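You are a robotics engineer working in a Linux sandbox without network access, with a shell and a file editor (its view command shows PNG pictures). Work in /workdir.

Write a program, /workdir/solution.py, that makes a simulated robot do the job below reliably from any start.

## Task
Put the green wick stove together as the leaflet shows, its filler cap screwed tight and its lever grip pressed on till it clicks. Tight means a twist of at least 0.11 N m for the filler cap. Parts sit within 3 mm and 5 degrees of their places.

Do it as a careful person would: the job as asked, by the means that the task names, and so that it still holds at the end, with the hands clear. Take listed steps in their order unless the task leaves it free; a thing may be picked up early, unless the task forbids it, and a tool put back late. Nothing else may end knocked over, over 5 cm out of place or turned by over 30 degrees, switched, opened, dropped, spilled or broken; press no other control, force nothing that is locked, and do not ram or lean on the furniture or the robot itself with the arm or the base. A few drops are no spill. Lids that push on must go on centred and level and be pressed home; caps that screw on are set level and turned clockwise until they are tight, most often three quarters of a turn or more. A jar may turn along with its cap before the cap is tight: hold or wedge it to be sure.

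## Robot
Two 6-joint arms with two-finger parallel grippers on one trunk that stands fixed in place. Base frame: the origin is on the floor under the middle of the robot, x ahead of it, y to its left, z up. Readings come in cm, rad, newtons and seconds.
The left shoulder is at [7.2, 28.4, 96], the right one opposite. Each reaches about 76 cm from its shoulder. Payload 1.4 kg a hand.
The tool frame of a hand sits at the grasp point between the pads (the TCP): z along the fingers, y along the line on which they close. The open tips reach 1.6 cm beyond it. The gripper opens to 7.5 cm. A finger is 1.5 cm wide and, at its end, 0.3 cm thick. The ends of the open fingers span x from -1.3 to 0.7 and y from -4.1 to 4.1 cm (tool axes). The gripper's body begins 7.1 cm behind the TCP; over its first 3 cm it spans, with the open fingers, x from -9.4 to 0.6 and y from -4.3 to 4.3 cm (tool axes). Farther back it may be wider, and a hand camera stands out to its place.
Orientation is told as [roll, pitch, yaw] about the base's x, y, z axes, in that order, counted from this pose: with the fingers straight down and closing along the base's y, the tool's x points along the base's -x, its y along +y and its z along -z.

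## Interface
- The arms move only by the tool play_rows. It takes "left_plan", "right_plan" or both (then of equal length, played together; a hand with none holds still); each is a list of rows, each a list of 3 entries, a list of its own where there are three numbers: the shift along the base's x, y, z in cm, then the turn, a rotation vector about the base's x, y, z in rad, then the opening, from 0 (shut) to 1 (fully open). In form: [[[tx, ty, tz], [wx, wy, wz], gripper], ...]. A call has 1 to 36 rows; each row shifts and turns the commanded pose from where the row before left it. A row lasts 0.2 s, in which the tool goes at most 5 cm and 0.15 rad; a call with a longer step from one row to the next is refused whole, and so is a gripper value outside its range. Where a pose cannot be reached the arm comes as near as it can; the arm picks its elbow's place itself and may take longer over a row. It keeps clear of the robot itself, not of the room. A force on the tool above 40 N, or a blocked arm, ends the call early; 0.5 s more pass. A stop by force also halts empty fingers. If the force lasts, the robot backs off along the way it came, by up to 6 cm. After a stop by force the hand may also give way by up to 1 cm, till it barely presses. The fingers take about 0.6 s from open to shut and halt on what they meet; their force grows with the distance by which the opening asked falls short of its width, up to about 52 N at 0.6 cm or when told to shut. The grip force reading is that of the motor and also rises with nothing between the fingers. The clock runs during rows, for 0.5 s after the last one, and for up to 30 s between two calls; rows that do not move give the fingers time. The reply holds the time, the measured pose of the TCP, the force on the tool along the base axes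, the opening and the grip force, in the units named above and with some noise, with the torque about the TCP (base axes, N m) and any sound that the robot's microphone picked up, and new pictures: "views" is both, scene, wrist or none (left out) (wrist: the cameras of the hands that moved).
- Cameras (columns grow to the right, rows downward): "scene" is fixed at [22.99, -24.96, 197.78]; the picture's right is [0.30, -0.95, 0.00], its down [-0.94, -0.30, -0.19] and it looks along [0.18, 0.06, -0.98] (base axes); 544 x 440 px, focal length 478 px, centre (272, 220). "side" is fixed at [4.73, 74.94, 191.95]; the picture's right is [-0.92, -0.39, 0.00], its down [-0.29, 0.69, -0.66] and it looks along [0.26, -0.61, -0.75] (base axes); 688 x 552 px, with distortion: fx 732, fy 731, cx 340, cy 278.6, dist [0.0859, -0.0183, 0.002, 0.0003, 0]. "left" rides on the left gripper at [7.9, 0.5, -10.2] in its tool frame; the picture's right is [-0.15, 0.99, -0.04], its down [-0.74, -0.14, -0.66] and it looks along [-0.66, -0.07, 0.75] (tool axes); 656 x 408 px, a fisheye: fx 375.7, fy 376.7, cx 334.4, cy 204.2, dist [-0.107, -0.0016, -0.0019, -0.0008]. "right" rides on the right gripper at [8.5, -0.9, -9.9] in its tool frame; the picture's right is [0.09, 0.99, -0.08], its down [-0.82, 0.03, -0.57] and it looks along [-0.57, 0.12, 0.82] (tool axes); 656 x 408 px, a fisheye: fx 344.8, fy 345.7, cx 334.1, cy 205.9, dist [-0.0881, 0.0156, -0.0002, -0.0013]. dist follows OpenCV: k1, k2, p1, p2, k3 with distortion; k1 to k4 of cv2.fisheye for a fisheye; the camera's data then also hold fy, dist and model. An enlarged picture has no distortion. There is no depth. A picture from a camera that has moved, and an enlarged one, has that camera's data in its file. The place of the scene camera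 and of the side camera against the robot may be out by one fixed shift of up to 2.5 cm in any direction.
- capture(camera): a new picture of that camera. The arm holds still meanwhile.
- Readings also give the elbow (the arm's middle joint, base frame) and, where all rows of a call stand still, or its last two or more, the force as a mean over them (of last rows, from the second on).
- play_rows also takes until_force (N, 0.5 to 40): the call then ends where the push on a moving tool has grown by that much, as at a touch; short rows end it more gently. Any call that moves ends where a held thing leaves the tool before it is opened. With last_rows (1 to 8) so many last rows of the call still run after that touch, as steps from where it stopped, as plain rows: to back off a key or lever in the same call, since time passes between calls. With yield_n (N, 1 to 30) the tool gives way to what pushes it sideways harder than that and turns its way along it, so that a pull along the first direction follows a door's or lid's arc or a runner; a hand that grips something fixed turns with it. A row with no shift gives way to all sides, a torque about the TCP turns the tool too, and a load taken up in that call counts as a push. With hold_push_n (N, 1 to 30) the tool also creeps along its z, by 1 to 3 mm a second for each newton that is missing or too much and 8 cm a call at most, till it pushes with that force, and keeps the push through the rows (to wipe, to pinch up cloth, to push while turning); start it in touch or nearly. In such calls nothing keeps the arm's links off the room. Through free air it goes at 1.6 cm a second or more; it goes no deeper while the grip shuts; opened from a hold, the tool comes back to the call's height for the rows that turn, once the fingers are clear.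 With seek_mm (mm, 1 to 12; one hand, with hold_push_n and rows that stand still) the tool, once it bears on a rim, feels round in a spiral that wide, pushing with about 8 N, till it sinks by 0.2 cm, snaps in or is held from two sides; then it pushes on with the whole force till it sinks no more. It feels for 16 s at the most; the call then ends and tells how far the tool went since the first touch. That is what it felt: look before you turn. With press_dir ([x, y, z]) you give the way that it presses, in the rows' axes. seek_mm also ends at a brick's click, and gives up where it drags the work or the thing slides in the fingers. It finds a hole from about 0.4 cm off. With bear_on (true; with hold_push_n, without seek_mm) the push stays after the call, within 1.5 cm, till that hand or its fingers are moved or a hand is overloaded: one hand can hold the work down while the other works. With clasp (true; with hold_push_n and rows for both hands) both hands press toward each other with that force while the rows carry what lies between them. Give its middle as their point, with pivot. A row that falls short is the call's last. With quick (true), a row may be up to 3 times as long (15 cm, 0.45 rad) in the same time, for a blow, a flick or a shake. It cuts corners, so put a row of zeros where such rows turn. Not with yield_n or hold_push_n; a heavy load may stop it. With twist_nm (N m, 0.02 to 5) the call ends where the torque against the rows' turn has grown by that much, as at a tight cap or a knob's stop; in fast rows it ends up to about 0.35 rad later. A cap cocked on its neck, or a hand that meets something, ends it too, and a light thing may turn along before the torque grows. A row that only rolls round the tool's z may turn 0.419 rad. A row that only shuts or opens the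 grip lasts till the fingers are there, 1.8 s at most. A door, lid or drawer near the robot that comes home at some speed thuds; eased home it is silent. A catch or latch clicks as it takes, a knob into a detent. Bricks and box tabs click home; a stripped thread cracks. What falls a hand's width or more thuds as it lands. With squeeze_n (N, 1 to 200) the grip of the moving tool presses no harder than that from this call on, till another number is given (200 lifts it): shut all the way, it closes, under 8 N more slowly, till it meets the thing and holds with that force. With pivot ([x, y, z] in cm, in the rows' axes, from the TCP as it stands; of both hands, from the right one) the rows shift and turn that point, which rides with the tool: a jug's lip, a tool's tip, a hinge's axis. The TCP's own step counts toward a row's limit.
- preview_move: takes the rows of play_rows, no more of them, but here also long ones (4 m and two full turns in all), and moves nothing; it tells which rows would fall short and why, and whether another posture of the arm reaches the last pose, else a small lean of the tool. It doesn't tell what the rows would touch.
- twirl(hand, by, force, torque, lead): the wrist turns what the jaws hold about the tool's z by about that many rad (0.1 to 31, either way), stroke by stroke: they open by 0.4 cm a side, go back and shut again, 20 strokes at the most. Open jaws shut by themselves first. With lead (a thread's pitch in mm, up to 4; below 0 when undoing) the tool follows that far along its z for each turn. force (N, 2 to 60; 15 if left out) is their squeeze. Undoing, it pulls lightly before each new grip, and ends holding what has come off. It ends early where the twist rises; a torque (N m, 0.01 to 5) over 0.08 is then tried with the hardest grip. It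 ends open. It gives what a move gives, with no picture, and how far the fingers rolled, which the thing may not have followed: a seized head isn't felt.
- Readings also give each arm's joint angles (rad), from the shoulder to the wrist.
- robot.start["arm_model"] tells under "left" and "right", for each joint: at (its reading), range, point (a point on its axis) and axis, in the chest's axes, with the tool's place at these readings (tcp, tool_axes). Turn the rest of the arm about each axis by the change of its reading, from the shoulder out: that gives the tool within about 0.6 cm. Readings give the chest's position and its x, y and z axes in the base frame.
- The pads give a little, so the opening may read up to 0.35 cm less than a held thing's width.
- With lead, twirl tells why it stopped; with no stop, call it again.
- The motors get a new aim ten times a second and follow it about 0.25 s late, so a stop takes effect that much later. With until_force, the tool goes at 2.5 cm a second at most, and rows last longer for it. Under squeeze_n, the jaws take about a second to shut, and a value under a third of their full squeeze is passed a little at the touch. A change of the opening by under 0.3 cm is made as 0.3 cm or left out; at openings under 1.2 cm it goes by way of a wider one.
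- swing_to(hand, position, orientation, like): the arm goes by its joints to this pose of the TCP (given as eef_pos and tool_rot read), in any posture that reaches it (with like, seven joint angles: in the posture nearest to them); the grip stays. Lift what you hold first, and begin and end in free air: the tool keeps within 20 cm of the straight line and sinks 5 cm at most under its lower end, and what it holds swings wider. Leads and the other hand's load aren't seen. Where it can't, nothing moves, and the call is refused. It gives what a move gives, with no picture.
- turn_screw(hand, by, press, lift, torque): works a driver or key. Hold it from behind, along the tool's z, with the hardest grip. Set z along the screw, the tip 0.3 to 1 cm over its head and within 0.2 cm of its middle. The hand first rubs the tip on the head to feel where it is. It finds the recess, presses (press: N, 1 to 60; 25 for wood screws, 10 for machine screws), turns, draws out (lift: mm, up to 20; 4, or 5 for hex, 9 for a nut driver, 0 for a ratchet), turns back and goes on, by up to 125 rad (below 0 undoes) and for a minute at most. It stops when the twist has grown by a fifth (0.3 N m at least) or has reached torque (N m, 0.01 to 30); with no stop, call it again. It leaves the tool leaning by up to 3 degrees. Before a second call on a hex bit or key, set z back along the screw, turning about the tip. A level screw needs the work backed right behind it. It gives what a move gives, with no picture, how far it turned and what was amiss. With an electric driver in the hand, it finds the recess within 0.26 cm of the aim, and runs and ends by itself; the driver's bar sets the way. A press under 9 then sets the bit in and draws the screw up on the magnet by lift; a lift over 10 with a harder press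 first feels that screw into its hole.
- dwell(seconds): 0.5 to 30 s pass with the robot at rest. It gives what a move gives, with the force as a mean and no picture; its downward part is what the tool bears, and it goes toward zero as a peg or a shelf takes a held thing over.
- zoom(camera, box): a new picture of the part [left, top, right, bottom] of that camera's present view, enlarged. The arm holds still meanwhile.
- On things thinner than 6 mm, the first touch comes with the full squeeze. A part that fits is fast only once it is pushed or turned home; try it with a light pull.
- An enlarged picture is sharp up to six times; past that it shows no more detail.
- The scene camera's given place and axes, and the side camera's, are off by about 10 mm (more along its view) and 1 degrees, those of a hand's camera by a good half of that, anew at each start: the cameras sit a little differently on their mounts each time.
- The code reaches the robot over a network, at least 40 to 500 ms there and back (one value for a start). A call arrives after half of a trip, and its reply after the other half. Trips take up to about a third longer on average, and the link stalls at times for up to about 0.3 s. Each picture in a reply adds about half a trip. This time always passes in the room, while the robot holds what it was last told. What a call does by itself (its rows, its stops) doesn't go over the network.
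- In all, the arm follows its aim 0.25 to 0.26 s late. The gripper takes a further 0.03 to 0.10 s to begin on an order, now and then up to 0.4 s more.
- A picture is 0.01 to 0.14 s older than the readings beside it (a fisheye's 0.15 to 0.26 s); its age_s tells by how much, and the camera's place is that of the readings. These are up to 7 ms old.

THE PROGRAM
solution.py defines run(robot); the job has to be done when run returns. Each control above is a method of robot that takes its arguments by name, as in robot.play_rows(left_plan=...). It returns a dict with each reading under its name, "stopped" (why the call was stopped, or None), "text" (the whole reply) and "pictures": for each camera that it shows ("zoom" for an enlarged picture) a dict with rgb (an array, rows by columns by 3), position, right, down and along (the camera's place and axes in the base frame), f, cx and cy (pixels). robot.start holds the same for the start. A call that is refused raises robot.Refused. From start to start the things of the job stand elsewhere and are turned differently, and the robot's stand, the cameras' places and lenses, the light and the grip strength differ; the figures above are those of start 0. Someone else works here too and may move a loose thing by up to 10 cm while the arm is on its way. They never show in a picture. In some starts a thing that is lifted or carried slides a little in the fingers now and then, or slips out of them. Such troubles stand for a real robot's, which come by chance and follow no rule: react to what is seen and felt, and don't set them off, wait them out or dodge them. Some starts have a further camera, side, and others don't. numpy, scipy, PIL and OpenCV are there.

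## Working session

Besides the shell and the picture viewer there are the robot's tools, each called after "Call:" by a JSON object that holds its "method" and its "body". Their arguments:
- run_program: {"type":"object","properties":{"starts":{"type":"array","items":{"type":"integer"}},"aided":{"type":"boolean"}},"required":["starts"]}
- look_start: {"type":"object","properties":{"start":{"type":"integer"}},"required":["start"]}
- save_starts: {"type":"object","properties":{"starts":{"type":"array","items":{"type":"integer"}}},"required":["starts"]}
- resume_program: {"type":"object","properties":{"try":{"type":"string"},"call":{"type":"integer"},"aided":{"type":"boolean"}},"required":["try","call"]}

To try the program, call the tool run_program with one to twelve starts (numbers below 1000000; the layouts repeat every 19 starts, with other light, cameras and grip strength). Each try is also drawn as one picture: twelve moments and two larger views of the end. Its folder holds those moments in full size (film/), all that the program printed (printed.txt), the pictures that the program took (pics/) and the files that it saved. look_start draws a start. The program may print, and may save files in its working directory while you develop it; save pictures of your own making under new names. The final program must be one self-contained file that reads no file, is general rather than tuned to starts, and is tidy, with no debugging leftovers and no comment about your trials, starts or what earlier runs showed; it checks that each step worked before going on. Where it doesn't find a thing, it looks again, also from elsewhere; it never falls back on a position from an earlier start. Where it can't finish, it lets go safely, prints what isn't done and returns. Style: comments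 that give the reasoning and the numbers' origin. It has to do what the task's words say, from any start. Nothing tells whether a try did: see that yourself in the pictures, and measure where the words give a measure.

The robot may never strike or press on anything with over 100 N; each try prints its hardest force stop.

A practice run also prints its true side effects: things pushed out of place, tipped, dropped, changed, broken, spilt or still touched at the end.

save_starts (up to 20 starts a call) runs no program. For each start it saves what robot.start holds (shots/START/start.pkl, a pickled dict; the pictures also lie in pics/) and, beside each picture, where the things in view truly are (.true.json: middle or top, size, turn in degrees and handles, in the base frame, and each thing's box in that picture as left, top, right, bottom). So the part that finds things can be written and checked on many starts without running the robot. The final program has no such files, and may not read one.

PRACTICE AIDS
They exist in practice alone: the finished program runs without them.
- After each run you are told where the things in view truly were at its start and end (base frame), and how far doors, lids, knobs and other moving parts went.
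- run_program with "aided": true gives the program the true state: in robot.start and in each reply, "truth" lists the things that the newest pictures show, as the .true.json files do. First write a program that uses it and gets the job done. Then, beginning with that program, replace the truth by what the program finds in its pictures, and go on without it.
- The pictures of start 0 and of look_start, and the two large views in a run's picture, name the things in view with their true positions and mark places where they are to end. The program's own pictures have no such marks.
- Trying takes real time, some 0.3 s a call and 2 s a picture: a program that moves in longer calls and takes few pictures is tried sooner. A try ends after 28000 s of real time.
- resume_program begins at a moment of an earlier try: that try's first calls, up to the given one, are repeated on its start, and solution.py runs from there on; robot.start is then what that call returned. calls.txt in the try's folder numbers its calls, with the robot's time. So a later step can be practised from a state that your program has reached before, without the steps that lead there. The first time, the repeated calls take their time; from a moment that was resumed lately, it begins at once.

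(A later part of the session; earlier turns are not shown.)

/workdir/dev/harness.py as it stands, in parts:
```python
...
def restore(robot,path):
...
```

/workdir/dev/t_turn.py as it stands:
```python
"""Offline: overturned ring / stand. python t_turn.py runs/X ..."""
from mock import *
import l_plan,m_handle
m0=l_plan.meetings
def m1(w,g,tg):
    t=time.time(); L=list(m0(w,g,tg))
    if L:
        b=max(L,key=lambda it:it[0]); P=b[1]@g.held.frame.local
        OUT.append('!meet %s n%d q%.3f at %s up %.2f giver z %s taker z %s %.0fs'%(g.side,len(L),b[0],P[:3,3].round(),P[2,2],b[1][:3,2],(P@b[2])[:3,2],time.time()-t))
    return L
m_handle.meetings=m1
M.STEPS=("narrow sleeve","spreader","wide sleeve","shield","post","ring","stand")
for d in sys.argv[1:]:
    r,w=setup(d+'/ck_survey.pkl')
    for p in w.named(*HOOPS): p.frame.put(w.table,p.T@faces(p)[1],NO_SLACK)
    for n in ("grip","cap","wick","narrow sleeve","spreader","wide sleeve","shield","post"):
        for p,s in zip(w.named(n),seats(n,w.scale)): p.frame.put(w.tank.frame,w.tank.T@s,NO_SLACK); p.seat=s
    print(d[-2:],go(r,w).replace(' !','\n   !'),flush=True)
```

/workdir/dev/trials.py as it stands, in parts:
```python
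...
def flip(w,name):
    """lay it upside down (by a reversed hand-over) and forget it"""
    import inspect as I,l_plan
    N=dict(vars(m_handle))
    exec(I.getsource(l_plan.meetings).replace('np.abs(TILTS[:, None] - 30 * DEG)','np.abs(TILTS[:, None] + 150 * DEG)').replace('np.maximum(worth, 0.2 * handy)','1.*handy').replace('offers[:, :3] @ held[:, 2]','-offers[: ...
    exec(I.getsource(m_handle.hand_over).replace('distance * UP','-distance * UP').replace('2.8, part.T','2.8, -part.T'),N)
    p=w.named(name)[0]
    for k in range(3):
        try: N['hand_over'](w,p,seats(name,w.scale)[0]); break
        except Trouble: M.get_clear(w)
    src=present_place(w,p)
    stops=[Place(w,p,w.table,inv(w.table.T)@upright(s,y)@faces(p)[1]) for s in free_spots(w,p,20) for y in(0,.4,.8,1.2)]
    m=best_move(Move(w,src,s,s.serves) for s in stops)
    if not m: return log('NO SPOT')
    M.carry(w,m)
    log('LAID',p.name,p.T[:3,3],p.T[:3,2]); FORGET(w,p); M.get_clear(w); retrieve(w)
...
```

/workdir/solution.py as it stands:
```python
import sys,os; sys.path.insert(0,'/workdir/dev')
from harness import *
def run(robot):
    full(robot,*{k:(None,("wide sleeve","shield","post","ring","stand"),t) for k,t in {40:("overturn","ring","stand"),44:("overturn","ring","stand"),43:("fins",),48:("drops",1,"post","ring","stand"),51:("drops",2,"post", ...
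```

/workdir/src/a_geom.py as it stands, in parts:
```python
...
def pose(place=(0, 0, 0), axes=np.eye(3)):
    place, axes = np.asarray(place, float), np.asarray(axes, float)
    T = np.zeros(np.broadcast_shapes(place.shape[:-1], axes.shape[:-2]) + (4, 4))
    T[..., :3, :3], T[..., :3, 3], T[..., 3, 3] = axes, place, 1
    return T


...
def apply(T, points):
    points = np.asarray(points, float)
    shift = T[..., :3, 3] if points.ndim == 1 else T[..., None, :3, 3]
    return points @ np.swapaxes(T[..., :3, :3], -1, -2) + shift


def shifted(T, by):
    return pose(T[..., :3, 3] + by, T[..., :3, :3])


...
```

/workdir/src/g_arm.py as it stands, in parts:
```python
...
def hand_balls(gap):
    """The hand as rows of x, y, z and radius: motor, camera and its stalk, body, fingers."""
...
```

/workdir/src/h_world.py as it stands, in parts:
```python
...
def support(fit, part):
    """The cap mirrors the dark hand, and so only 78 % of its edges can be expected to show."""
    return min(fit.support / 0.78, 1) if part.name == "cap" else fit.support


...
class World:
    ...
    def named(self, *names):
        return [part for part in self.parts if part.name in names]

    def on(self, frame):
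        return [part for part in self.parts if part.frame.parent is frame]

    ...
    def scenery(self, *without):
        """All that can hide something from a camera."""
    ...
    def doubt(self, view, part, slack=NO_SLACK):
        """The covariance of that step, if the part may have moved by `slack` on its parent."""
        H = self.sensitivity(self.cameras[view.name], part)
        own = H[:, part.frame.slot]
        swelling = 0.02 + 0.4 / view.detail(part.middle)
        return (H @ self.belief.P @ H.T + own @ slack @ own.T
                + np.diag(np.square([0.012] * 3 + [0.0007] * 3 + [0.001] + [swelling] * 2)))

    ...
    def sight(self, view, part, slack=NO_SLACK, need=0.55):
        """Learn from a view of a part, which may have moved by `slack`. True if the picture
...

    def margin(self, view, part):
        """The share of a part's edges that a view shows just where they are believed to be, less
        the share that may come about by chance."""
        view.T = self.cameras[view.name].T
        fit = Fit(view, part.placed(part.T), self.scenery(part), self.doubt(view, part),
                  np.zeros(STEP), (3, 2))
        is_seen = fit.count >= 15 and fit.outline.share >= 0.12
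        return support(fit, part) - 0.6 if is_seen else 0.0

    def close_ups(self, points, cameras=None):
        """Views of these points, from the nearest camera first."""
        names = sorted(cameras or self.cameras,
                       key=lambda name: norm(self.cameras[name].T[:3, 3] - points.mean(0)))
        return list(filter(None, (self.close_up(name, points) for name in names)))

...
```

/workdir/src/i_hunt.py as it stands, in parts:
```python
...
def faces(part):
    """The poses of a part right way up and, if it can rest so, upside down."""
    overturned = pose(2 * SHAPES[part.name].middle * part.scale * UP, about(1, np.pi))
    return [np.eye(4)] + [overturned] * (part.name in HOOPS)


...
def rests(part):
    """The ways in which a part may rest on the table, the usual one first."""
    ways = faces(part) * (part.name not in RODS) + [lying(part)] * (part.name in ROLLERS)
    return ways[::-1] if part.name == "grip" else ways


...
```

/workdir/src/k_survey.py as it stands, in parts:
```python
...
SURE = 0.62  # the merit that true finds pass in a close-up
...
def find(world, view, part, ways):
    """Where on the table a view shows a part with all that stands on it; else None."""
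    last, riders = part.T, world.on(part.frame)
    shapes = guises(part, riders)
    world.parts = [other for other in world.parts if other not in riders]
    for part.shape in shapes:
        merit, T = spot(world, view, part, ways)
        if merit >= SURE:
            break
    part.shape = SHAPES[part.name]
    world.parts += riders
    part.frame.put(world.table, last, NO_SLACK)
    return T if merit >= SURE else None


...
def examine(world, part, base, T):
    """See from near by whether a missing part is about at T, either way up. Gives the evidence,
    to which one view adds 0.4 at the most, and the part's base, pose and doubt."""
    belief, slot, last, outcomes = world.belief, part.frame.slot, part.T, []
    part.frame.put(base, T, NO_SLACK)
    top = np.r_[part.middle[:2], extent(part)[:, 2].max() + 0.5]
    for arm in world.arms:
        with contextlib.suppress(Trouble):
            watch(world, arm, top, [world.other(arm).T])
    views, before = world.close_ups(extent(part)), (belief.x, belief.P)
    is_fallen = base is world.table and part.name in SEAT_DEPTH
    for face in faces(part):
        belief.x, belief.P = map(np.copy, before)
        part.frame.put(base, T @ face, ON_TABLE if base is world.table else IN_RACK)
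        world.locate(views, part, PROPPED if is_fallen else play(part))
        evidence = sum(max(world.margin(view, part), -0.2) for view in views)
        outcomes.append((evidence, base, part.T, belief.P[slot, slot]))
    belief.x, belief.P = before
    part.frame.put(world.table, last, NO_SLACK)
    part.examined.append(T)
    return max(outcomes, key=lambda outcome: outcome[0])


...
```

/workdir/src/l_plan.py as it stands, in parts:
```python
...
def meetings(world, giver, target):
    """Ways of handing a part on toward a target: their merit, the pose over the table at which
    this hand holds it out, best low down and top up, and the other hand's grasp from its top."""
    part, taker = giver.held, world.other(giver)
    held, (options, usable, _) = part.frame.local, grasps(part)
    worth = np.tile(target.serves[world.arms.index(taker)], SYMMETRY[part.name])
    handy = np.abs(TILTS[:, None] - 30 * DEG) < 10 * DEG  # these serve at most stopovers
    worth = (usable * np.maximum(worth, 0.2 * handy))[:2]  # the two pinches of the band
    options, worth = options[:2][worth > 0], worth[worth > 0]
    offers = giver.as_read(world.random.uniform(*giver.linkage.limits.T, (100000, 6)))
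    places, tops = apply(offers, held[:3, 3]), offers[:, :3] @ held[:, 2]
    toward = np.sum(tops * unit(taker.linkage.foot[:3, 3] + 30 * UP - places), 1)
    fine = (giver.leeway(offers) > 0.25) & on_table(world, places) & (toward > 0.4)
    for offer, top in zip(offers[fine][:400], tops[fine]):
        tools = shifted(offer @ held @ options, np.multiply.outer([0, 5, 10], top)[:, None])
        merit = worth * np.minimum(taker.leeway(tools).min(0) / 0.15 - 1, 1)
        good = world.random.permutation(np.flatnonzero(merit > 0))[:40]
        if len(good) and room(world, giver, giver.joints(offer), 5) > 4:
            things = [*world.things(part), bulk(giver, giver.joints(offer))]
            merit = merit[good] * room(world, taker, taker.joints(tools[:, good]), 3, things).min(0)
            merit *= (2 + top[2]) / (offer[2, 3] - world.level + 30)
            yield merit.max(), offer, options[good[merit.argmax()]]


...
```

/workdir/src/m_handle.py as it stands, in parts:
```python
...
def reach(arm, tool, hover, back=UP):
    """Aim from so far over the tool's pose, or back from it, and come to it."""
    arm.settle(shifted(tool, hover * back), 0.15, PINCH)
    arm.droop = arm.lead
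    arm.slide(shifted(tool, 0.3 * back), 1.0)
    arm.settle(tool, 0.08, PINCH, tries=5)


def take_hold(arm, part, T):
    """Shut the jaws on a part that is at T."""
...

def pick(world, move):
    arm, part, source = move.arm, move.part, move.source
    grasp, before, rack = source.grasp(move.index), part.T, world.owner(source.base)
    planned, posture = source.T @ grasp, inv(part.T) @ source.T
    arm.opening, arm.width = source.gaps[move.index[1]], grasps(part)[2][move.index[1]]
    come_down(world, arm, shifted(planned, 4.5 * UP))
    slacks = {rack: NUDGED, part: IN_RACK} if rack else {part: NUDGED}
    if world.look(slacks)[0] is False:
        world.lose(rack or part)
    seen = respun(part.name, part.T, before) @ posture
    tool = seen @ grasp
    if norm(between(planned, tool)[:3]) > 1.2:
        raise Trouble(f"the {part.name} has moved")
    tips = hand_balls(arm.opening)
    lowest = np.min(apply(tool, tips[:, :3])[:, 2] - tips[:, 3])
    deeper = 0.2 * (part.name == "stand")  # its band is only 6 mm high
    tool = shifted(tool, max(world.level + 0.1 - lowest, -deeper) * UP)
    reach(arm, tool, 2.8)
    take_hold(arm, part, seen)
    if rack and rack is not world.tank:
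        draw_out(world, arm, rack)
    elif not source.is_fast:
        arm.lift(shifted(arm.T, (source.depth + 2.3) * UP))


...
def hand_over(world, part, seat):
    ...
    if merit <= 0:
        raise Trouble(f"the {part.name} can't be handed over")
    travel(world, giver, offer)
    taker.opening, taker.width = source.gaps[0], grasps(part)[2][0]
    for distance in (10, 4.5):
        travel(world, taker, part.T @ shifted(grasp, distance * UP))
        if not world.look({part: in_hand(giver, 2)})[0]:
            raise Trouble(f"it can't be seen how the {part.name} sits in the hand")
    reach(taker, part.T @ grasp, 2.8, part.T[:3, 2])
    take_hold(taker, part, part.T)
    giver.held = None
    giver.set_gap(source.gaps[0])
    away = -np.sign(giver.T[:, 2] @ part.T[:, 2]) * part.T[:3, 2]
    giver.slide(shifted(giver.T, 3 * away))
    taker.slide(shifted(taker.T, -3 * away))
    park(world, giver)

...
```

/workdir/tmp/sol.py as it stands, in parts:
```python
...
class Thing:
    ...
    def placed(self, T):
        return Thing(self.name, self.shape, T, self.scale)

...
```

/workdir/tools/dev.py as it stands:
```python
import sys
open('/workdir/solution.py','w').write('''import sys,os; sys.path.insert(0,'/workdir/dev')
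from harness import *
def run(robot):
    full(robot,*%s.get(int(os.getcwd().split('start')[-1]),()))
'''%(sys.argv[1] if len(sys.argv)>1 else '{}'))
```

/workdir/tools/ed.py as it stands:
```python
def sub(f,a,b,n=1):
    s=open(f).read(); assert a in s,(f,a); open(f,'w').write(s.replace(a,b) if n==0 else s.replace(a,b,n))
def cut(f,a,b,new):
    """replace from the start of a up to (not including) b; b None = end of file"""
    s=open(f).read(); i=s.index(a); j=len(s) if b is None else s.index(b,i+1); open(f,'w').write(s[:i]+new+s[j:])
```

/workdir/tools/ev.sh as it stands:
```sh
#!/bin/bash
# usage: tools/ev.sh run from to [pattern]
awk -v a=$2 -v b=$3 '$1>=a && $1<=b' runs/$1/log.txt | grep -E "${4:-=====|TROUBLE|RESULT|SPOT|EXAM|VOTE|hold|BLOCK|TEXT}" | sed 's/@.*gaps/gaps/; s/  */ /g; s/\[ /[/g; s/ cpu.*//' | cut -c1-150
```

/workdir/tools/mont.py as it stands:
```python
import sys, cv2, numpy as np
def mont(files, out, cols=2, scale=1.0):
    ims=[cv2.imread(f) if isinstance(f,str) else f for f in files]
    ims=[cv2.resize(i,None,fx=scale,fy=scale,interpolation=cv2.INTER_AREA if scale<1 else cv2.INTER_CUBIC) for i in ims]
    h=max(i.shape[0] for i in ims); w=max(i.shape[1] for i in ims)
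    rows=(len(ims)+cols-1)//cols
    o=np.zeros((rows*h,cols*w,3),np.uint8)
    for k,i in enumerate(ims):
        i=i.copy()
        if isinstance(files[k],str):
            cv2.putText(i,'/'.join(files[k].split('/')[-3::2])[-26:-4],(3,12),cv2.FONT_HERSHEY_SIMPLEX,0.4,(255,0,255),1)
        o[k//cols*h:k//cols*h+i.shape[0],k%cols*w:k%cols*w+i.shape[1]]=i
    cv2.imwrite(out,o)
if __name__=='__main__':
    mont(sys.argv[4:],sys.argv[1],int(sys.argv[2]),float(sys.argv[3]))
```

```bash
cd /workdir; python tools/mont.py tmp/a.png 2 0.8 runs/038_start40/s083[3-6].jpg; sed -n '855,870p' runs/038_start40/calls.txt | cut -c1-150; cd dev; cat > x.py <<'E'
from harness import *
from n_job import *
class R: pass
w=restore(R(),'../runs/038_start40/ck_t862.pkl'); p=w.named('stand')[0]
print(p.T)
for a in w.arms: print(a.side,a.T[:3,3],a.T[:3,1],a.T[:3,2],'in part',(inv(p.T)@a.T)[:3,[1,2,3]].T,a.force,a.strain,a.lead)
E
python x.py
```

```text
855 1473.4 s play_rows
856 1475.4 s play_rows
857 1476.5 s play_rows
858 1477.7 s play_rows
859 1479.0 s play_rows
860 1480.4 s play_rows
861 1481.8 s play_rows
862 1483.1 s play_rows
863 1484.3 s play_rows
864 1485.4 s play_rows
865 1486.6 s play_rows
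866 1488.0 s play_rows
867 1489.1 s play_rows
868 1495.8 s play_rows
869 1503.5 s play_rows
870 1503.8 s zoom
[[ -0.36  -0.93   0.09  39.12]
 [  0.39  -0.23  -0.89  -6.51]
 [  0.85  -0.28   0.45 128.89]
 [  0.     0.     0.     1.  ]]
left [ 33.35   0.12 132.42] [ 0.61 -0.31 -0.73] [ 0.09 -0.89  0.46] in part [[-0.96 -0.29  0.01]
 [ 0.01 -0.    1.  ]
 [ 7.65  2.82 -4.82]] [ 0.4  0.  -0.8] [ 0.1  -0.03 -0.4 ] [ 0.   -0.02 -0.02 -0.02 -0.01 -0.  ]
right [ 43.82 -10.13 123.98] [-0.68  0.27  0.68] [0.64 0.68 0.37] in part [[ 0.92  0.38 -0.  ]
 [ 0.35 -0.85 -0.38]
 [-7.25 -2.15  1.43]] [-0.1 -0.5 -2.7] [ 0.  0. -0.] [ 0.  0. -0.  0. -0.  0.]
```

View /workdir/tmp/a.png

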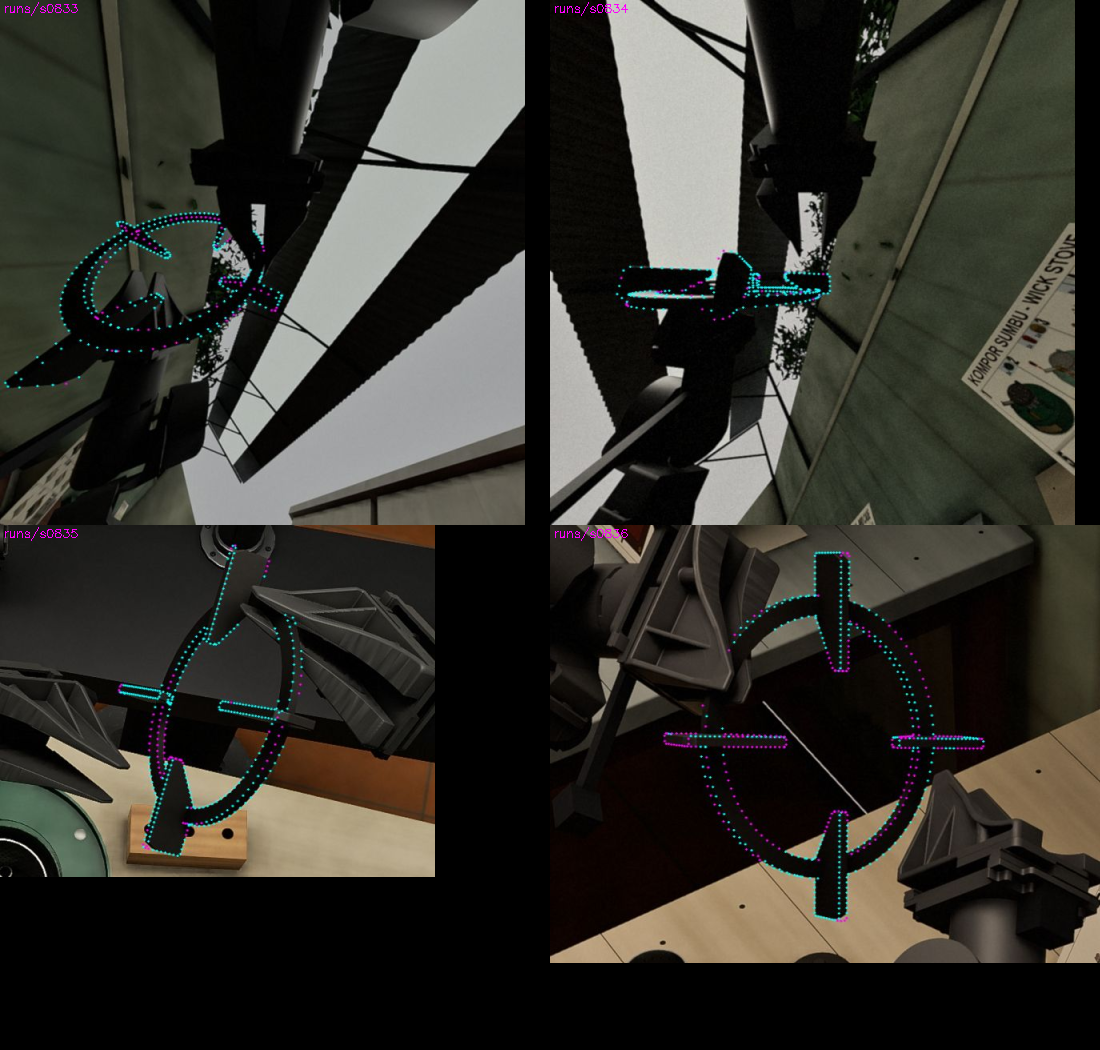

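```bash
cd /workdir; grep "^556 " runs/038_start40/log.txt | grep "see#" | tail -4 | cut -c1-80; tools/ev.sh 038_start51 0 900 "DROP|TROUBLE|EXAM|hold post|TEXT" | head -20;  tools/ev.sh 038_start48 0 900 "DROP|TROUBLE|EXAM|SPOT.*(post|ring|stand)|=====|RESULT" | tail -n +7; tools/ev.sh 038_start43 0 900 "TROUBLE|EXAM|= stand|VOTE stand|RESULT st|hold st"; grep "see#.*stand" runs/038_start43/log.txt | grep LOOSE | cut -c1-140
```

```text
556  see#608 right ring False sup 0.31 n466 sh0.64 step [-1.6  -0.62  0.04] [ 0.
556  see#609 left ring False sup 0.41 n117 sh0.16 step [-1.26  1.39 -0.45] [0.25
556  see#610 scene ring True sup 0.58 n460 sh0.70 step [ 0.05  0.21 -0.  ] [-0. 
556  see#611 side ring False sup 0.10 n249 sh0.37 step [ 0. -0.  0.] [ 0. -0. -0
196 hold post 1.06
222 DROP post [37.56 -35.54 91.21]
223 TEXT play_rows None heard: thud
224 TROUBLE dropped on purpose gaps [7.5, 0.0]
260 EXAMINE post -0.20 [68.17 58.37 76.75] z [-0.96 -0.26 -0.13]
275 EXAMINE post -0.60 [45.32 -61.33 74.74] z [-0.21 0.98 0. ]
284 EXAMINE post -0.40 [47.64 60.71 74.74] z [1. -0.05 0. ]
299 EXAMINE post -0.40 [40.22 -46.13 74.74] z [-0.28 0.96 0. ]
326 EXAMINE post -0.60 [39.37 -33.43 74.74] z [0.63 0.78 0. ]
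336 EXAMINE post 0.04 [65.58 -52.4 74.74] z [-0.03 1. -0. ]
346 EXAMINE post -0.33 [57.5 58.63 76.63] z [-1. 0.08 -0.02]
356 EXAMINE post 0.43 [64.22 -56.58 74.73] z [0.12 0.99 -0. ]
371 hold post 1.04
427 hold post 1.06
497 EXAMINE spreader 0.87 [29.85 33.4 74.12] z [0. -0. 1.]
497 TROUBLE no hand can get the post to a place gaps [7.5, 2.45]
533 EXAMINE post -0.05 [67.37 -49.06 74.71] z [-0.2 0.98 0. ]
541 EXAMINE post -0.09 [65.35 -52.62 74.7 ] z [0.1 0.99 -0. ]
551 EXAMINE post -0.55 [69.84 -70.83 74.71] z [1. -0.04 0. ]
567 EXAMINE post 0.14 [66.22 15.9 74.7 ] z [0.05 1. 0. ]
198 ===== post right q 1.16 pinch 0 tilt 30 [25.28 15.55 74.8 ] [49.3 -13.54 79.63] SEAT
246 DROP post [41.67 9.32 92.32]
248 TROUBLE dropped on purpose gaps [7.49, 0.0]
267 SPOT scene post 0.78 [41.83 16.29 74.81] up 0.0
273 EXAMINE post 1.28 [41.84 16.35 75.38] z [-0.32 0.95 -0. ]
273 ===== post right q 1.14 pinch 0 tilt 30 [26.11 11.16 74.82] [49.29 -13.54 79.64] SEAT
355 RESULT post 0.06 [0. -0.02 0. ] [-0.11 0.11 0. ]
356 ===== post right q 1.17 pinch 0 tilt 22 [26.94 6.8 74.82] [36.87 -3.08 79.65] SEAT
432 RESULT post 0.08 [0.01 -0.02 0.01] [-0.12 0.07 0. ]
433 ===== post left q 1.07 pinch 0 tilt 75 [41.84 16.35 75.39] [34.05 -19.03 79.66] SEAT
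482 RESULT post 0.09 [0.02 0.01 0.01] [-0.03 0.01 -0. ]
483 ===== ring right q 1.12 pinch 0 tilt 22 [59.78 -54.81 74.25] [40.03 -11.74 92.45] SEAT
506 DROP ring [53.65 -29.28 96.74]
508 TROUBLE dropped on purpose gaps [2.47, 0.0]
527 SPOT scene ring 0.68 [48.88 -34.35 74.25] up 1.0
533 EXAMINE ring 0.39 [48.84 -34.37 74.25] z [-0. 0. 1.]
544 SPOT side ring 0.00 [0. 0. 0.] up 1.0
553 SPOT scene ring 0.00 [0. 0. 0.] up 1.0
562 SPOT side ring 0.00 [0. 0. 0.] up 1.0
565 SPOT right ring 0.75 [48.8 -34.41 74.25] up 1.0
570 EXAMINE ring 0.43 [48.83 -34.37 74.25] z [-0. 0. 1.]
570 ===== ring right q 1.10 pinch 0 tilt 22 [48.83 -34.37 74.25] [40.03 -11.74 92.47] SEAT
613 RESULT ring 0.16 [0.01 -0.04 0.04] [0. -0. 0.16]
614 ===== stand right q 0.64 pinch 1 tilt 0 [41.97 15.89 74.24] [40.03 -11.75 94.24] SEAT
633 DROP stand [42.86 14.84 87.32]
635 TROUBLE dropped on purpose gaps [2.47, 0.0]
654 SPOT scene stand 0.98 [42.9 14.99 74.23] up 1.0
660 EXAMINE stand 1.37 [42.92 14.97 74.23] z [0. -0. 1.]
660 ===== stand right q 0.62 pinch 1 tilt 0 [42.92 14.97 74.23] [40.03 -11.75 94.24] SEAT
704 RESULT stand 0.13 [-0.01 -0.01 0.05] [0.02 0.03 -0.12]
273 TROUBLE the spreader isn't where it was gaps [2.47, 0.78]
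296 EXAMINE spreader 0.86 [41.81 52.37 73.75] z [0. -0. 1.]
472 ===== stand left q 0.30 pinch 2 tilt 22 [56.78 37.64 73.73] [53.09 9.45 93.78] SEAT
485 hold stand 0.57
510 RESULT stand 0.13 [-0.02 0.03 0.02] [0.12 0.01 -0.06]
```

```bash
cd /workdir; tools/ev.sh 038_start51 347 356 . | tail -22 | cut -c1-120; grep SPOT runs/038_start51/log.txt | grep post | awk '$5>0.6' | cut -c1-70 | head -14; python tools/mont.py tmp/a.png 3 0.6 runs/038_start40/s058[89].jpg runs/038_start40/s059[01].jpg $(grep "^356 " runs/038_start51/log.txt | grep "see#" | head -4 | sed 's/.*see#\([0-9]*\).*/\1/' | xargs printf "runs/038_start51/s%04d.jpg ")
```

```text
351 SPOT right post 0.66 [64.16 -56.84 74.74] up 0.0
356 see#242 right post True sup 0.61 n33 sh0.19 step [0.24 0.25 0.29] [-0.37 0.05 0.53] sw -0.002 
356 see#243 left post True sup 0.75 n24 sh0.15 step [0.03 -0.01 0.06] [-0.3 0.03 0.12] sw -0.000 
356 see#244 scene post True sup 0.80 n20 sh0.14 step [-0.36 0.23 -0.21] [0.08 -0.01 -0.43] sw -0.019 
356 EXAMINE post 0.43 [64.22 -56.58 74.73] z [0.12 0.99 -0. ]
356 ===== post right q 1.14 pinch 0 tilt 30 [29.87 -43.96 74.75] [49.71 -6.71 79.54] SEAT
255 SPOT right post 0.71 [66.19 58.69 74.74] up 0.0
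265 SPOT right post 0.61 [ 44.88 -47.25  74.74] up 0.0
270 SPOT left post 0.79 [ 45.32 -61.33  74.74] up 0.0
279 SPOT left post 0.75 [47.64 60.71 74.74] up 0.0
294 SPOT left post 0.82 [ 40.22 -46.13  74.74] up 0.0
321 SPOT right post 0.77 [ 39.37 -33.43  74.74] up 0.0
331 SPOT right post 0.67 [ 65.14 -52.42  74.74] up 0.0
341 SPOT right post 0.83 [57.98 57.16 74.74] up 0.0
351 SPOT right post 0.66 [ 64.16 -56.84  74.74] up 0.0
527 SPOT right post 0.69 [ 67.96 -48.12  74.71] up 0.0
538 SPOT right post 0.64 [ 65.43 -52.62  74.71] up 0.0
546 SPOT left post 0.76 [ 69.84 -70.83  74.71] up 0.0
562 SPOT left post 0.80 [66.61 17.62 74.71] up 0.0
578 SPOT right post 0.63 [ 50.31 -40.95  74.71] up 0.0
```

View /workdir/tmp/a.png

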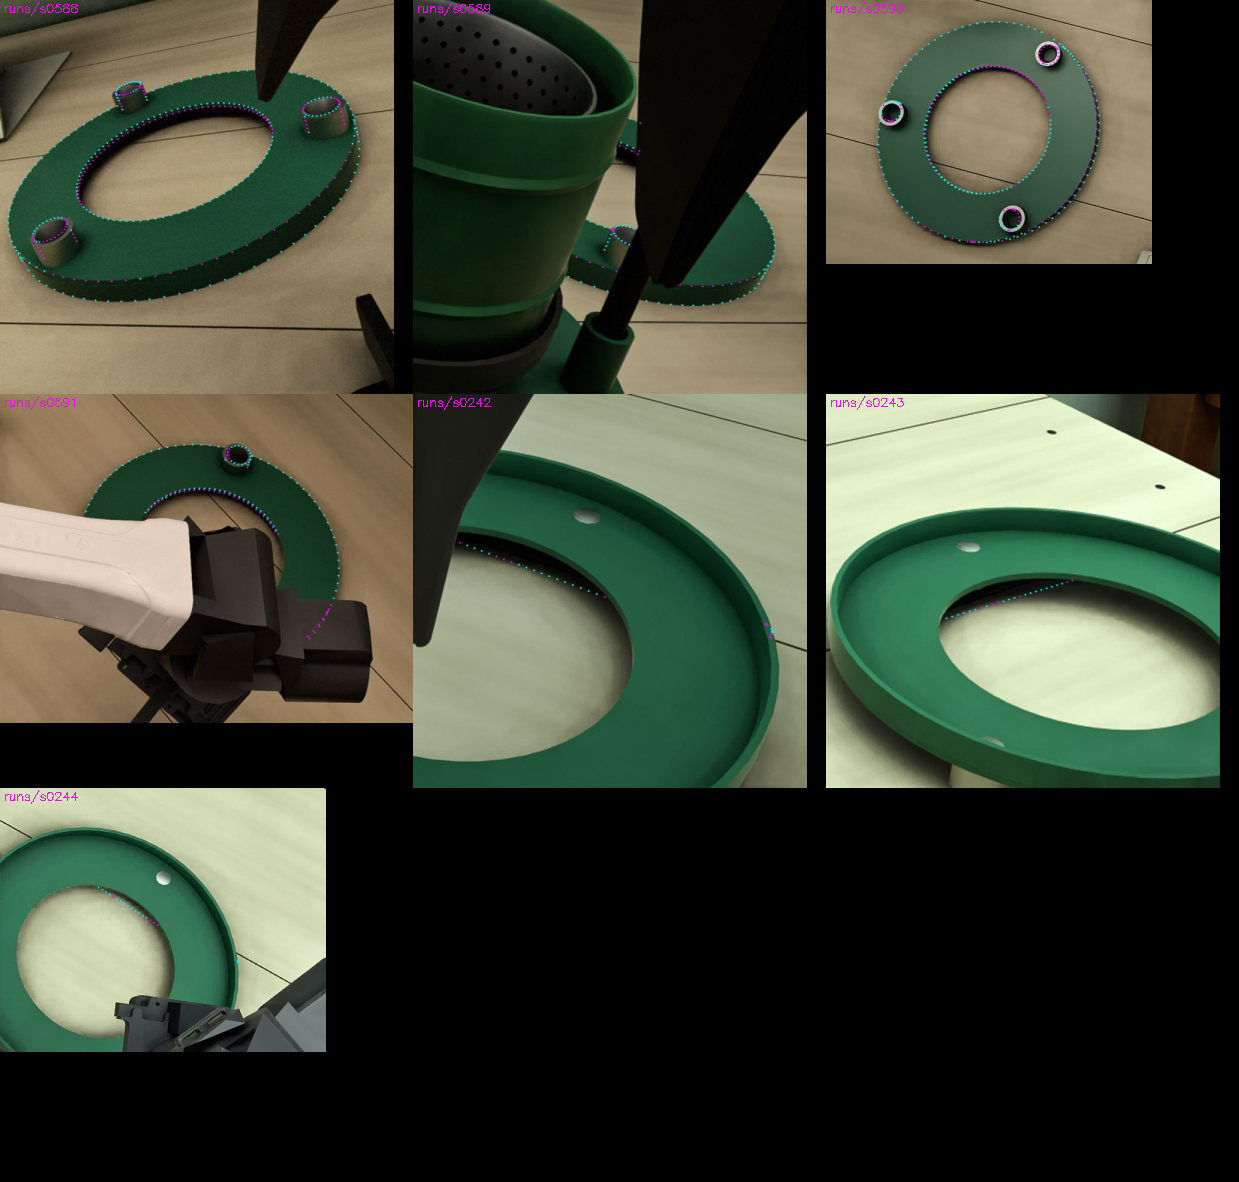

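```bash
cd /workdir; python - <<'E'
import sys; sys.path.insert(0,'tools')
from ed import *
f='src/i_hunt.py'
sub(f,"ways = faces(part) * (part.name not in RODS) + [lying","ways = faces(part) + [lying")
f='src/h_world.py'
cut(f,'    def margin(self','    def close_ups','''    def margin(self, view, part, full=0.12):
        """The share of a part's edges that a view shows just where they are believed to be, less
        the share that may come about by chance. It counts in full if so much of it is in sight."""
        view.T = self.cameras[view.name].T
        fit = Fit(view, part.placed(part.T), self.scenery(part), self.doubt(view, part),
                  np.zeros(STEP), (3, 2))
        if fit.count < 15 or fit.outline.share < 0.12:
            return 0.0
        return (support(fit, part) - 0.6) * min(fit.outline.share / full, 1) ** 2

''')
f='src/k_survey.py'
sub(f,"max(world.margin(view, part), -0.2) for view in views)","max(world.margin(view, part, 0.4), -0.2) for view in views)")
sub(f,'''    last, riders = part.T, world.on(part.frame)
    shapes''','''    last, riders = part.T, world.on(part.frame)
    need = SURE - 0.12 * (part.searches > 0)  # what a later search finds is examined from near by
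    shapes''')
sub(f,"        if merit >= SURE:","        if merit >= need:"); sub(f,"T if merit >= SURE else","T if merit >= need else")
f='src/m_handle.py'
cut(f,'    tips = hand_balls(arm.opening)','    take_hold(arm, part, seen)','''    reach(arm, biting(arm, part, tool, world.level + 0.1), 2.8)
''')
sub(f,'def pick(world, move):','''def biting(arm, part, tool, floor):
    """The tool's pose with the tips no lower than a floor. The stand's band is only 6 mm high,
    so for that they go down as far as they may."""
    tips = hand_balls(arm.opening)
    lowest = np.min(apply(tool, tips[:, :3])[:, 2] - tips[:, 3])
    return shifted(tool, max(floor - lowest, -0.5 * (part.name == "stand" and lowest < floor + 0.6)) * UP)


def pick(world, move):''')
sub(f,'''    return shifted(tool, max(floor - lowest, -0.5 * (part.name == "stand" and lowest < floor + 0.6)) * UP)
''','''    return shifted(tool, -spare * (spare < 0.6 * (part.name == "stand")) * UP)
''')
sub(f,"    lowest = np.min(apply(tool, tips[:, :3])[:, 2] - tips[:, 3])\n    return","    spare = np.min(apply(tool, tips[:, :3])[:, 2] - tips[:, 3]) - floor\n    return")
sub(f,"reach(taker, part.T @ grasp, 2.8,","reach(taker, part.T @ biting(taker, part, grasp, -0.05), 2.8,")
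f='src/l_plan.py'
sub(f,"np.maximum(worth, 0.2 * handy))[:2]","np.clip(worth, 0.2 * handy, 0.5))[:2]")
sub(f,"(offer[2, 3] - world.level + 30)","(offer[2, 3] - world.level + 10)")
sub('dev/trials.py',"np.maximum(worth, 0.2 * handy)","np.clip(worth, 0.2 * handy, 0.5)")
sub('dev/trials.py',".replace('2.8, part.T',",".replace('biting(taker, part, grasp, -0.05)','grasp').replace('2.8, part.T',")
E
sed -n '/^def biting/,/^def pick/p' src/m_handle.py; ls runs/038_start40/ck_*8*.pkl runs/038_start51/ck_2*.pkl
```

```text
def biting(arm, part, tool, floor):
    """The tool's pose with the tips no lower than a floor. The stand's band is only 6 mm high,
    so for that they go down as far as they may."""
    tips = hand_balls(arm.opening)
    spare = np.min(apply(tool, tips[:, :3])[:, 2] - tips[:, 3]) - floor
    return shifted(tool, -spare * (spare < 0.6 * (part.name == "stand")) * UP)


def pick(world, move):
runs/038_start40/ck_680.pkl
runs/038_start40/ck_81.pkl
runs/038_start40/ck_823.pkl
runs/038_start40/ck_869.pkl
runs/038_start40/ck_968.pkl
runs/038_start40/ck_t1128.pkl
runs/038_start40/ck_t1138.pkl
runs/038_start40/ck_t1148.pkl
runs/038_start40/ck_t862.pkl
runs/038_start51/ck_231.pkl
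```

```bash
cd /workdir; python - <<'E'
import sys; sys.path.insert(0,'tools')
from ed import *
f='src/m_handle.py'
cut(f,'def biting(','def pick(','''def lowest(arm, tool):
    """How far down the open hand reaches at this pose."""
    balls = hand_balls(arm.opening)
    return np.min(apply(tool, balls[:, :3])[:, 2] - balls[:, 3])


def deepened(arm, part, grasp):
    """The stand's band is only 6 mm high, so the tips go right down to its underside."""
    spare = lowest(arm, grasp)
    return shifted(grasp, -spare * UP) if part.name == "stand" and 0 < spare < 0.6 else grasp


''')
sub(f,"    reach(arm, biting(arm, part, tool, world.level + 0.1), 2.8)\n","    reach(arm, shifted(tool, max(world.level + 0.1 - lowest(arm, tool), 0) * UP), 2.8)\n")
sub(f,"    tool = seen @ grasp\n","    tool = seen @ deepened(arm, part, grasp)\n")
sub(f,"biting(taker, part, grasp, -0.05)","deepened(taker, part, grasp)")
E
python tools/dev.py '{40:("038_start40/ck_823.pkl",("stand",)),51:("038_start51/ck_231.pkl",("post","ring","stand"),("drops",2,"ring","stand")),100:("037_start100/ck_106.pkl",("grip","cap"))}'; cd dev; python t_turn.py ../runs/038_start40
```

```text
40 15s 623rows
   !meet left n202 q0.102 at [ 49.   3. 102.] up -0.01 giver z [ 0.03 -1.   -0.01] taker z [0.33 0.93 0.14] 4s
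   !meet right n181 q0.086 at [ 37.  24. 102.] up 0.24 giver z [-0.18  0.95  0.24] taker z [ 0.58 -0.22 -0.78] 3s
```

Call:
{"method": "resume_program", "body": {"try": "038_start51", "call": 231}}

```text
start 51: the program ran to its end; ended at 904 s after 374 calls; force stops 0; side effects: none; picture: runs/039_start51/film.png
truly, at the start (base frame, cm): stove tank middle [40.8, -4.5, 79.2], turned -90.0 degrees; stove wick middle [27.0, 27.4, 80.2], turned -14.0 degrees; stove wick middle [26.3, 23.9, 80.2], turned -21.0 degrees; stove wick middle [25.5, 20.5, 80.2], turned -80.0 degrees; stove wick middle [24.7, 17.1, 80.2], turned -176.0 degrees; stove wick middle [30.9, 26.5, 80.2], turned -165.0 degrees; stove wick middle [30.1, 23.1, 80.2], turned -58.0 degrees; stove wick middle [29.3, 19.6, 80.2], turned 58.0 degrees; stove wick middle [28.5, 16.2, 80.2], turned -20.0 degrees; narrow burner sleeve middle [38.7, 47.0, 78.1], turned 117.0 degrees; wide burner sleeve middle [28.8, -27.0, 78.6], turned 98.0 degrees; heat shield middle [49.0, -25.5, 79.1], turned 24.0 degrees; flame spreader middle [30.2, 34.0, 75.6], turned -76.0 degrees; stove post middle [28.2, -39.6, 81.9], turned 87.0 degrees; stove post middle [30.4, -43.4, 81.9], turned -95.0 degrees; stove post middle [32.5, -47.3, 81.9], turned 116.0 degrees
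truly, at the end (base frame, cm): stove tank middle [40.8, -4.5, 79.2], turned -90.0 degrees; stove wick middle [27.0, 27.4, 80.2], turned -14.0 degrees; stove wick middle [26.3, 23.9, 80.2], turned -21.0 degrees; stove wick middle [25.5, 20.5, 80.2], turned -80.0 degrees; stove wick middle [24.7, 17.1, 80.2], turned -176.0 degrees; stove wick middle [30.9, 26.5, 80.2], turned -165.0 degrees; stove wick middle [30.1, 23.1, 80.2], turned -58.0 degrees; stove wick middle [29.3, 19.6, 80.2], turned 58.0 degrees; stove wick middle [28.5, 16.2, 80.2], turned -20.0 degrees; narrow burner sleeve middle [38.7, 47.0, 78.1], turned 117.0 degrees; wide burner sleeve middle [40.9, -6.1, 87.9], turned 69.0 degrees; heat shield middle [40.8, -6.1, 88.4], turned 73.0 degrees; flame spreader middle [30.2, 34.0, 75.6], turned -76.0 degrees; stove post middle [36.2, -14.1, 86.7], turned 111.0 degrees; stove post middle [50.2, -6.1, 86.7], turned 55.0 degrees; stove post middle [36.2, 2.0, 86.7], turned 109.0 degrees
ring: dropped on purpose
stand: dropped on purpose
The stove is put together, with no part off by over 34% of the limits.
```

Call:
{"method": "resume_program", "body": {"try": "037_start100", "call": 106}}

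```text
start 100: the program ran to its end; ended at 611 s after 333 calls; force stops 0; side effects: none; picture: runs/040_start100/film.png
truly, at the start (base frame, cm): stove tank middle [53.8, 11.6, 78.3], turned -85.0 degrees; stove wick middle [45.0, -32.0, 79.2], turned 81.0 degrees; stove wick middle [44.1, -28.6, 79.2], turned 80.0 degrees; stove wick middle [43.3, -25.1, 79.2], turned -158.0 degrees; stove wick middle [42.4, -21.7, 79.2], turned 31.0 degrees; stove wick middle [41.2, -33.0, 79.2], turned 0.0 degrees; stove wick middle [40.3, -29.6, 79.2], turned 18.0 degrees; stove wick middle [39.4, -26.1, 79.2], turned -27.0 degrees; stove wick middle [38.5, -22.7, 79.2], turned -14.0 degrees; narrow burner sleeve middle [59.7, 51.8, 77.2], turned -49.0 degrees; wide burner sleeve middle [35.5, -10.8, 77.7], turned -118.0 degrees; heat shield middle [65.6, -11.4, 78.2], turned -94.0 degrees; flame spreader middle [42.5, 52.9, 74.6], turned 121.0 degrees; stove post middle [36.7, 28.4, 81.0], turned 110.0 degrees; stove post middle [37.5, 32.8, 81.0], turned 92.0 degrees; stove post middle [38.4, 37.2, 81.0], turned -143.0 degrees
truly, at the end (base frame, cm): stove tank middle [53.8, 11.6, 78.3], turned -85.0 degrees; stove wick middle [45.0, -32.0, 79.2], turned 81.0 degrees; stove wick middle [44.1, -28.6, 79.2], turned 80.0 degrees; stove wick middle [43.3, -25.1, 79.2], turned -158.0 degrees; stove wick middle [42.4, -21.7, 79.2], turned 31.0 degrees; stove wick middle [41.2, -33.0, 79.2], turned 0.0 degrees; stove wick middle [40.3, -29.6, 79.2], turned 18.0 degrees; stove wick middle [39.4, -26.1, 79.2], turned -27.0 degrees; stove wick middle [38.5, -22.7, 79.2], turned -14.0 degrees; narrow burner sleeve middle [59.7, 51.8, 77.2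], turned -49.0 degrees; wide burner sleeve middle [35.5, -10.8, 77.7], turned -118.0 degrees; heat shield middle [65.6, -11.4, 78.2], turned -94.0 degrees; flame spreader middle [42.5, 52.9, 74.6], turned 121.0 degrees; stove post middle [36.7, 28.4, 81.0], turned 110.0 degrees; stove post middle [37.5, 32.8, 81.0], turned 92.0 degrees; stove post middle [38.4, 37.2, 81.0], turned -143.0 degrees
The grip has clicked at 15 N.
The cap is tight at 0.71 N m.
The stove is put together, with no part off by over 11% of the limits.
```

Call:
{"method": "resume_program", "body": {"try": "038_start40", "call": 823}}

```text
start 40: the program ran to its end; ended at 1537 s after 75 calls; force stops 0; side effects: none; picture: runs/041_start40/film.png
truly, at the start (base frame, cm): stove tank middle [46.0, -19.1, 79.8], turned 162.0 degrees; stove wick middle [24.2, -55.9, 80.8], turned 20.0 degrees; stove wick middle [23.8, -59.5, 80.8], turned -120.0 degrees; stove wick middle [23.4, -63.1, 80.8], turned -145.0 degrees; stove wick middle [23.1, -66.7, 80.8], turned -8.0 degrees; stove wick middle [28.2, -56.4, 80.8], turned 13.0 degrees; stove wick middle [27.8, -59.9, 80.8], turned -138.0 degrees; stove wick middle [27.4, -63.5, 80.8], turned 151.0 degrees; stove wick middle [27.0, -67.1, 80.8], turned -31.0 degrees; narrow burner sleeve middle [38.1, 28.7, 78.7], turned -10.0 degrees; wide burner sleeve middle [29.6, -39.3, 79.2], turned -91.0 degrees; heat shield middle [49.9, -44.4, 79.7], turned -20.0 degrees; flame spreader middle [52.5, 25.5, 76.1], turned 109.0 degrees; stove post middle [29.6, 5.0, 82.5], turned -3.0 degrees; stove post middle [30.3, 0.5, 82.5], turned -24.0 degrees; stove post middle [30.9, -3.9, 82.5], turned 59.0 degrees
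truly, at the end (base frame, cm): stove tank middle [46.0, -19.1, 79.8], turned 162.0 degrees; stove wick middle [24.2, -55.9, 80.8], turned 20.0 degrees; stove wick middle [23.8, -59.5, 80.8], turned -120.0 degrees; stove wick middle [23.4, -63.1, 80.8], turned -145.0 degrees; stove wick middle [23.1, -66.7, 80.8], turned -8.0 degrees; stove wick middle [28.2, -56.4, 80.8], turned 13.0 degrees; stove wick middle [27.8, -59.9, 80.8], turned -138.0 degrees; stove wick middle [27.4, -63.5, 80.8], turned 151.0 degrees; stove wick middle [27.0, -67.1, 80.8], turned -31.0 degrees; narrow burner sleeve middle [38.1, 28.7, 78.7], turned -10.0 degrees; wide burner sleeve middle [44.5, -18.7, 88.7], turned -94.0 degrees; heat shield middle [44.5, -18.6, 89.2], turned -73.0 degrees; flame spreader middle [52.5, 25.5, 76.1], turned 109.0 degrees; stove post middle [53.8, -16.8, 87.4], turned -102.0 degrees; stove post middle [41.5, -27.6, 87.4], turned -79.0 degrees; stove post middle [38.3, -11.5, 87.4], turned 11.0 degrees
The stove is put together, with no part off by over 36% of the limits.
```

```bash
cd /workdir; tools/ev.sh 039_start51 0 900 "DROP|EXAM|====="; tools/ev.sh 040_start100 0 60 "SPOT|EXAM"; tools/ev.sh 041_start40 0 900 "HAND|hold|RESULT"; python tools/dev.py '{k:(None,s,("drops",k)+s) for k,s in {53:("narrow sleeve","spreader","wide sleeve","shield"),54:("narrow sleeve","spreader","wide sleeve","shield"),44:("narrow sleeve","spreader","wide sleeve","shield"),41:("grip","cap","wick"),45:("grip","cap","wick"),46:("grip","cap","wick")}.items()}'
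```

```text
16 EXAMINE post 0.97 [37.35 -35.65 74.17] z [0. 0. 1.]
16 ===== post right q 1.09 pinch 0 tilt 45 [29.87 -43.96 74.75] [49.71 -6.71 79.54] SEAT
84 ===== post right q 1.16 pinch 0 tilt 30 [31.96 -47.82 74.75] [35.78 1.33 79.55] SEAT
151 ===== post right q 1.17 pinch 0 tilt 22 [37.35 -35.65 74.15] [35.79 -14.73 79.52] SEAT
192 ===== ring right q 1.08 pinch 0 tilt 30 [59.01 -46.06 74.13] [40.46 -6.66 92.17] SEAT
208 DROP ring [58.03 -37.27 87.46]
233 EXAMINE ring 0.54 [58.22 -37.41 74.12] z [0. 0. 1.]
233 ===== ring right q 1.07 pinch 0 tilt 22 [58.22 -37.41 74.12] [40.46 -6.65 92.18] SEAT
280 ===== stand left q 0.43 pinch 0 tilt 45 [48.54 26.58 74.1 ] [40.45 -6.64 93.92] SEAT
296 DROP stand [53.71 19.7 88.97]
322 EXAMINE stand 1.01 [53.82 19.61 74.1 ] z [0. 0. 1.]
322 ===== stand left q 0.43 pinch 0 tilt 45 [53.82 19.61 74.1 ] [40.45 -6.63 93.93] SEAT
12 SPOT scene cap 0.80 [35.98 22.69 73.32] up 1.0
18 EXAMINE cap 0.92 [35.99 22.69 73.33] z [0. -0. 1.]
1 ===== HAND OVER stand [48.48 7.46 77.41]
14 hold stand 1.06
33 hold stand 0.88
38 HANDED stand [39.21 14.35 99.36] [0.34 -0.93 -0.11]
69 RESULT stand 0.36 [0.04 -0.09 0.06] [0.03 -0.11 -0.26]
```

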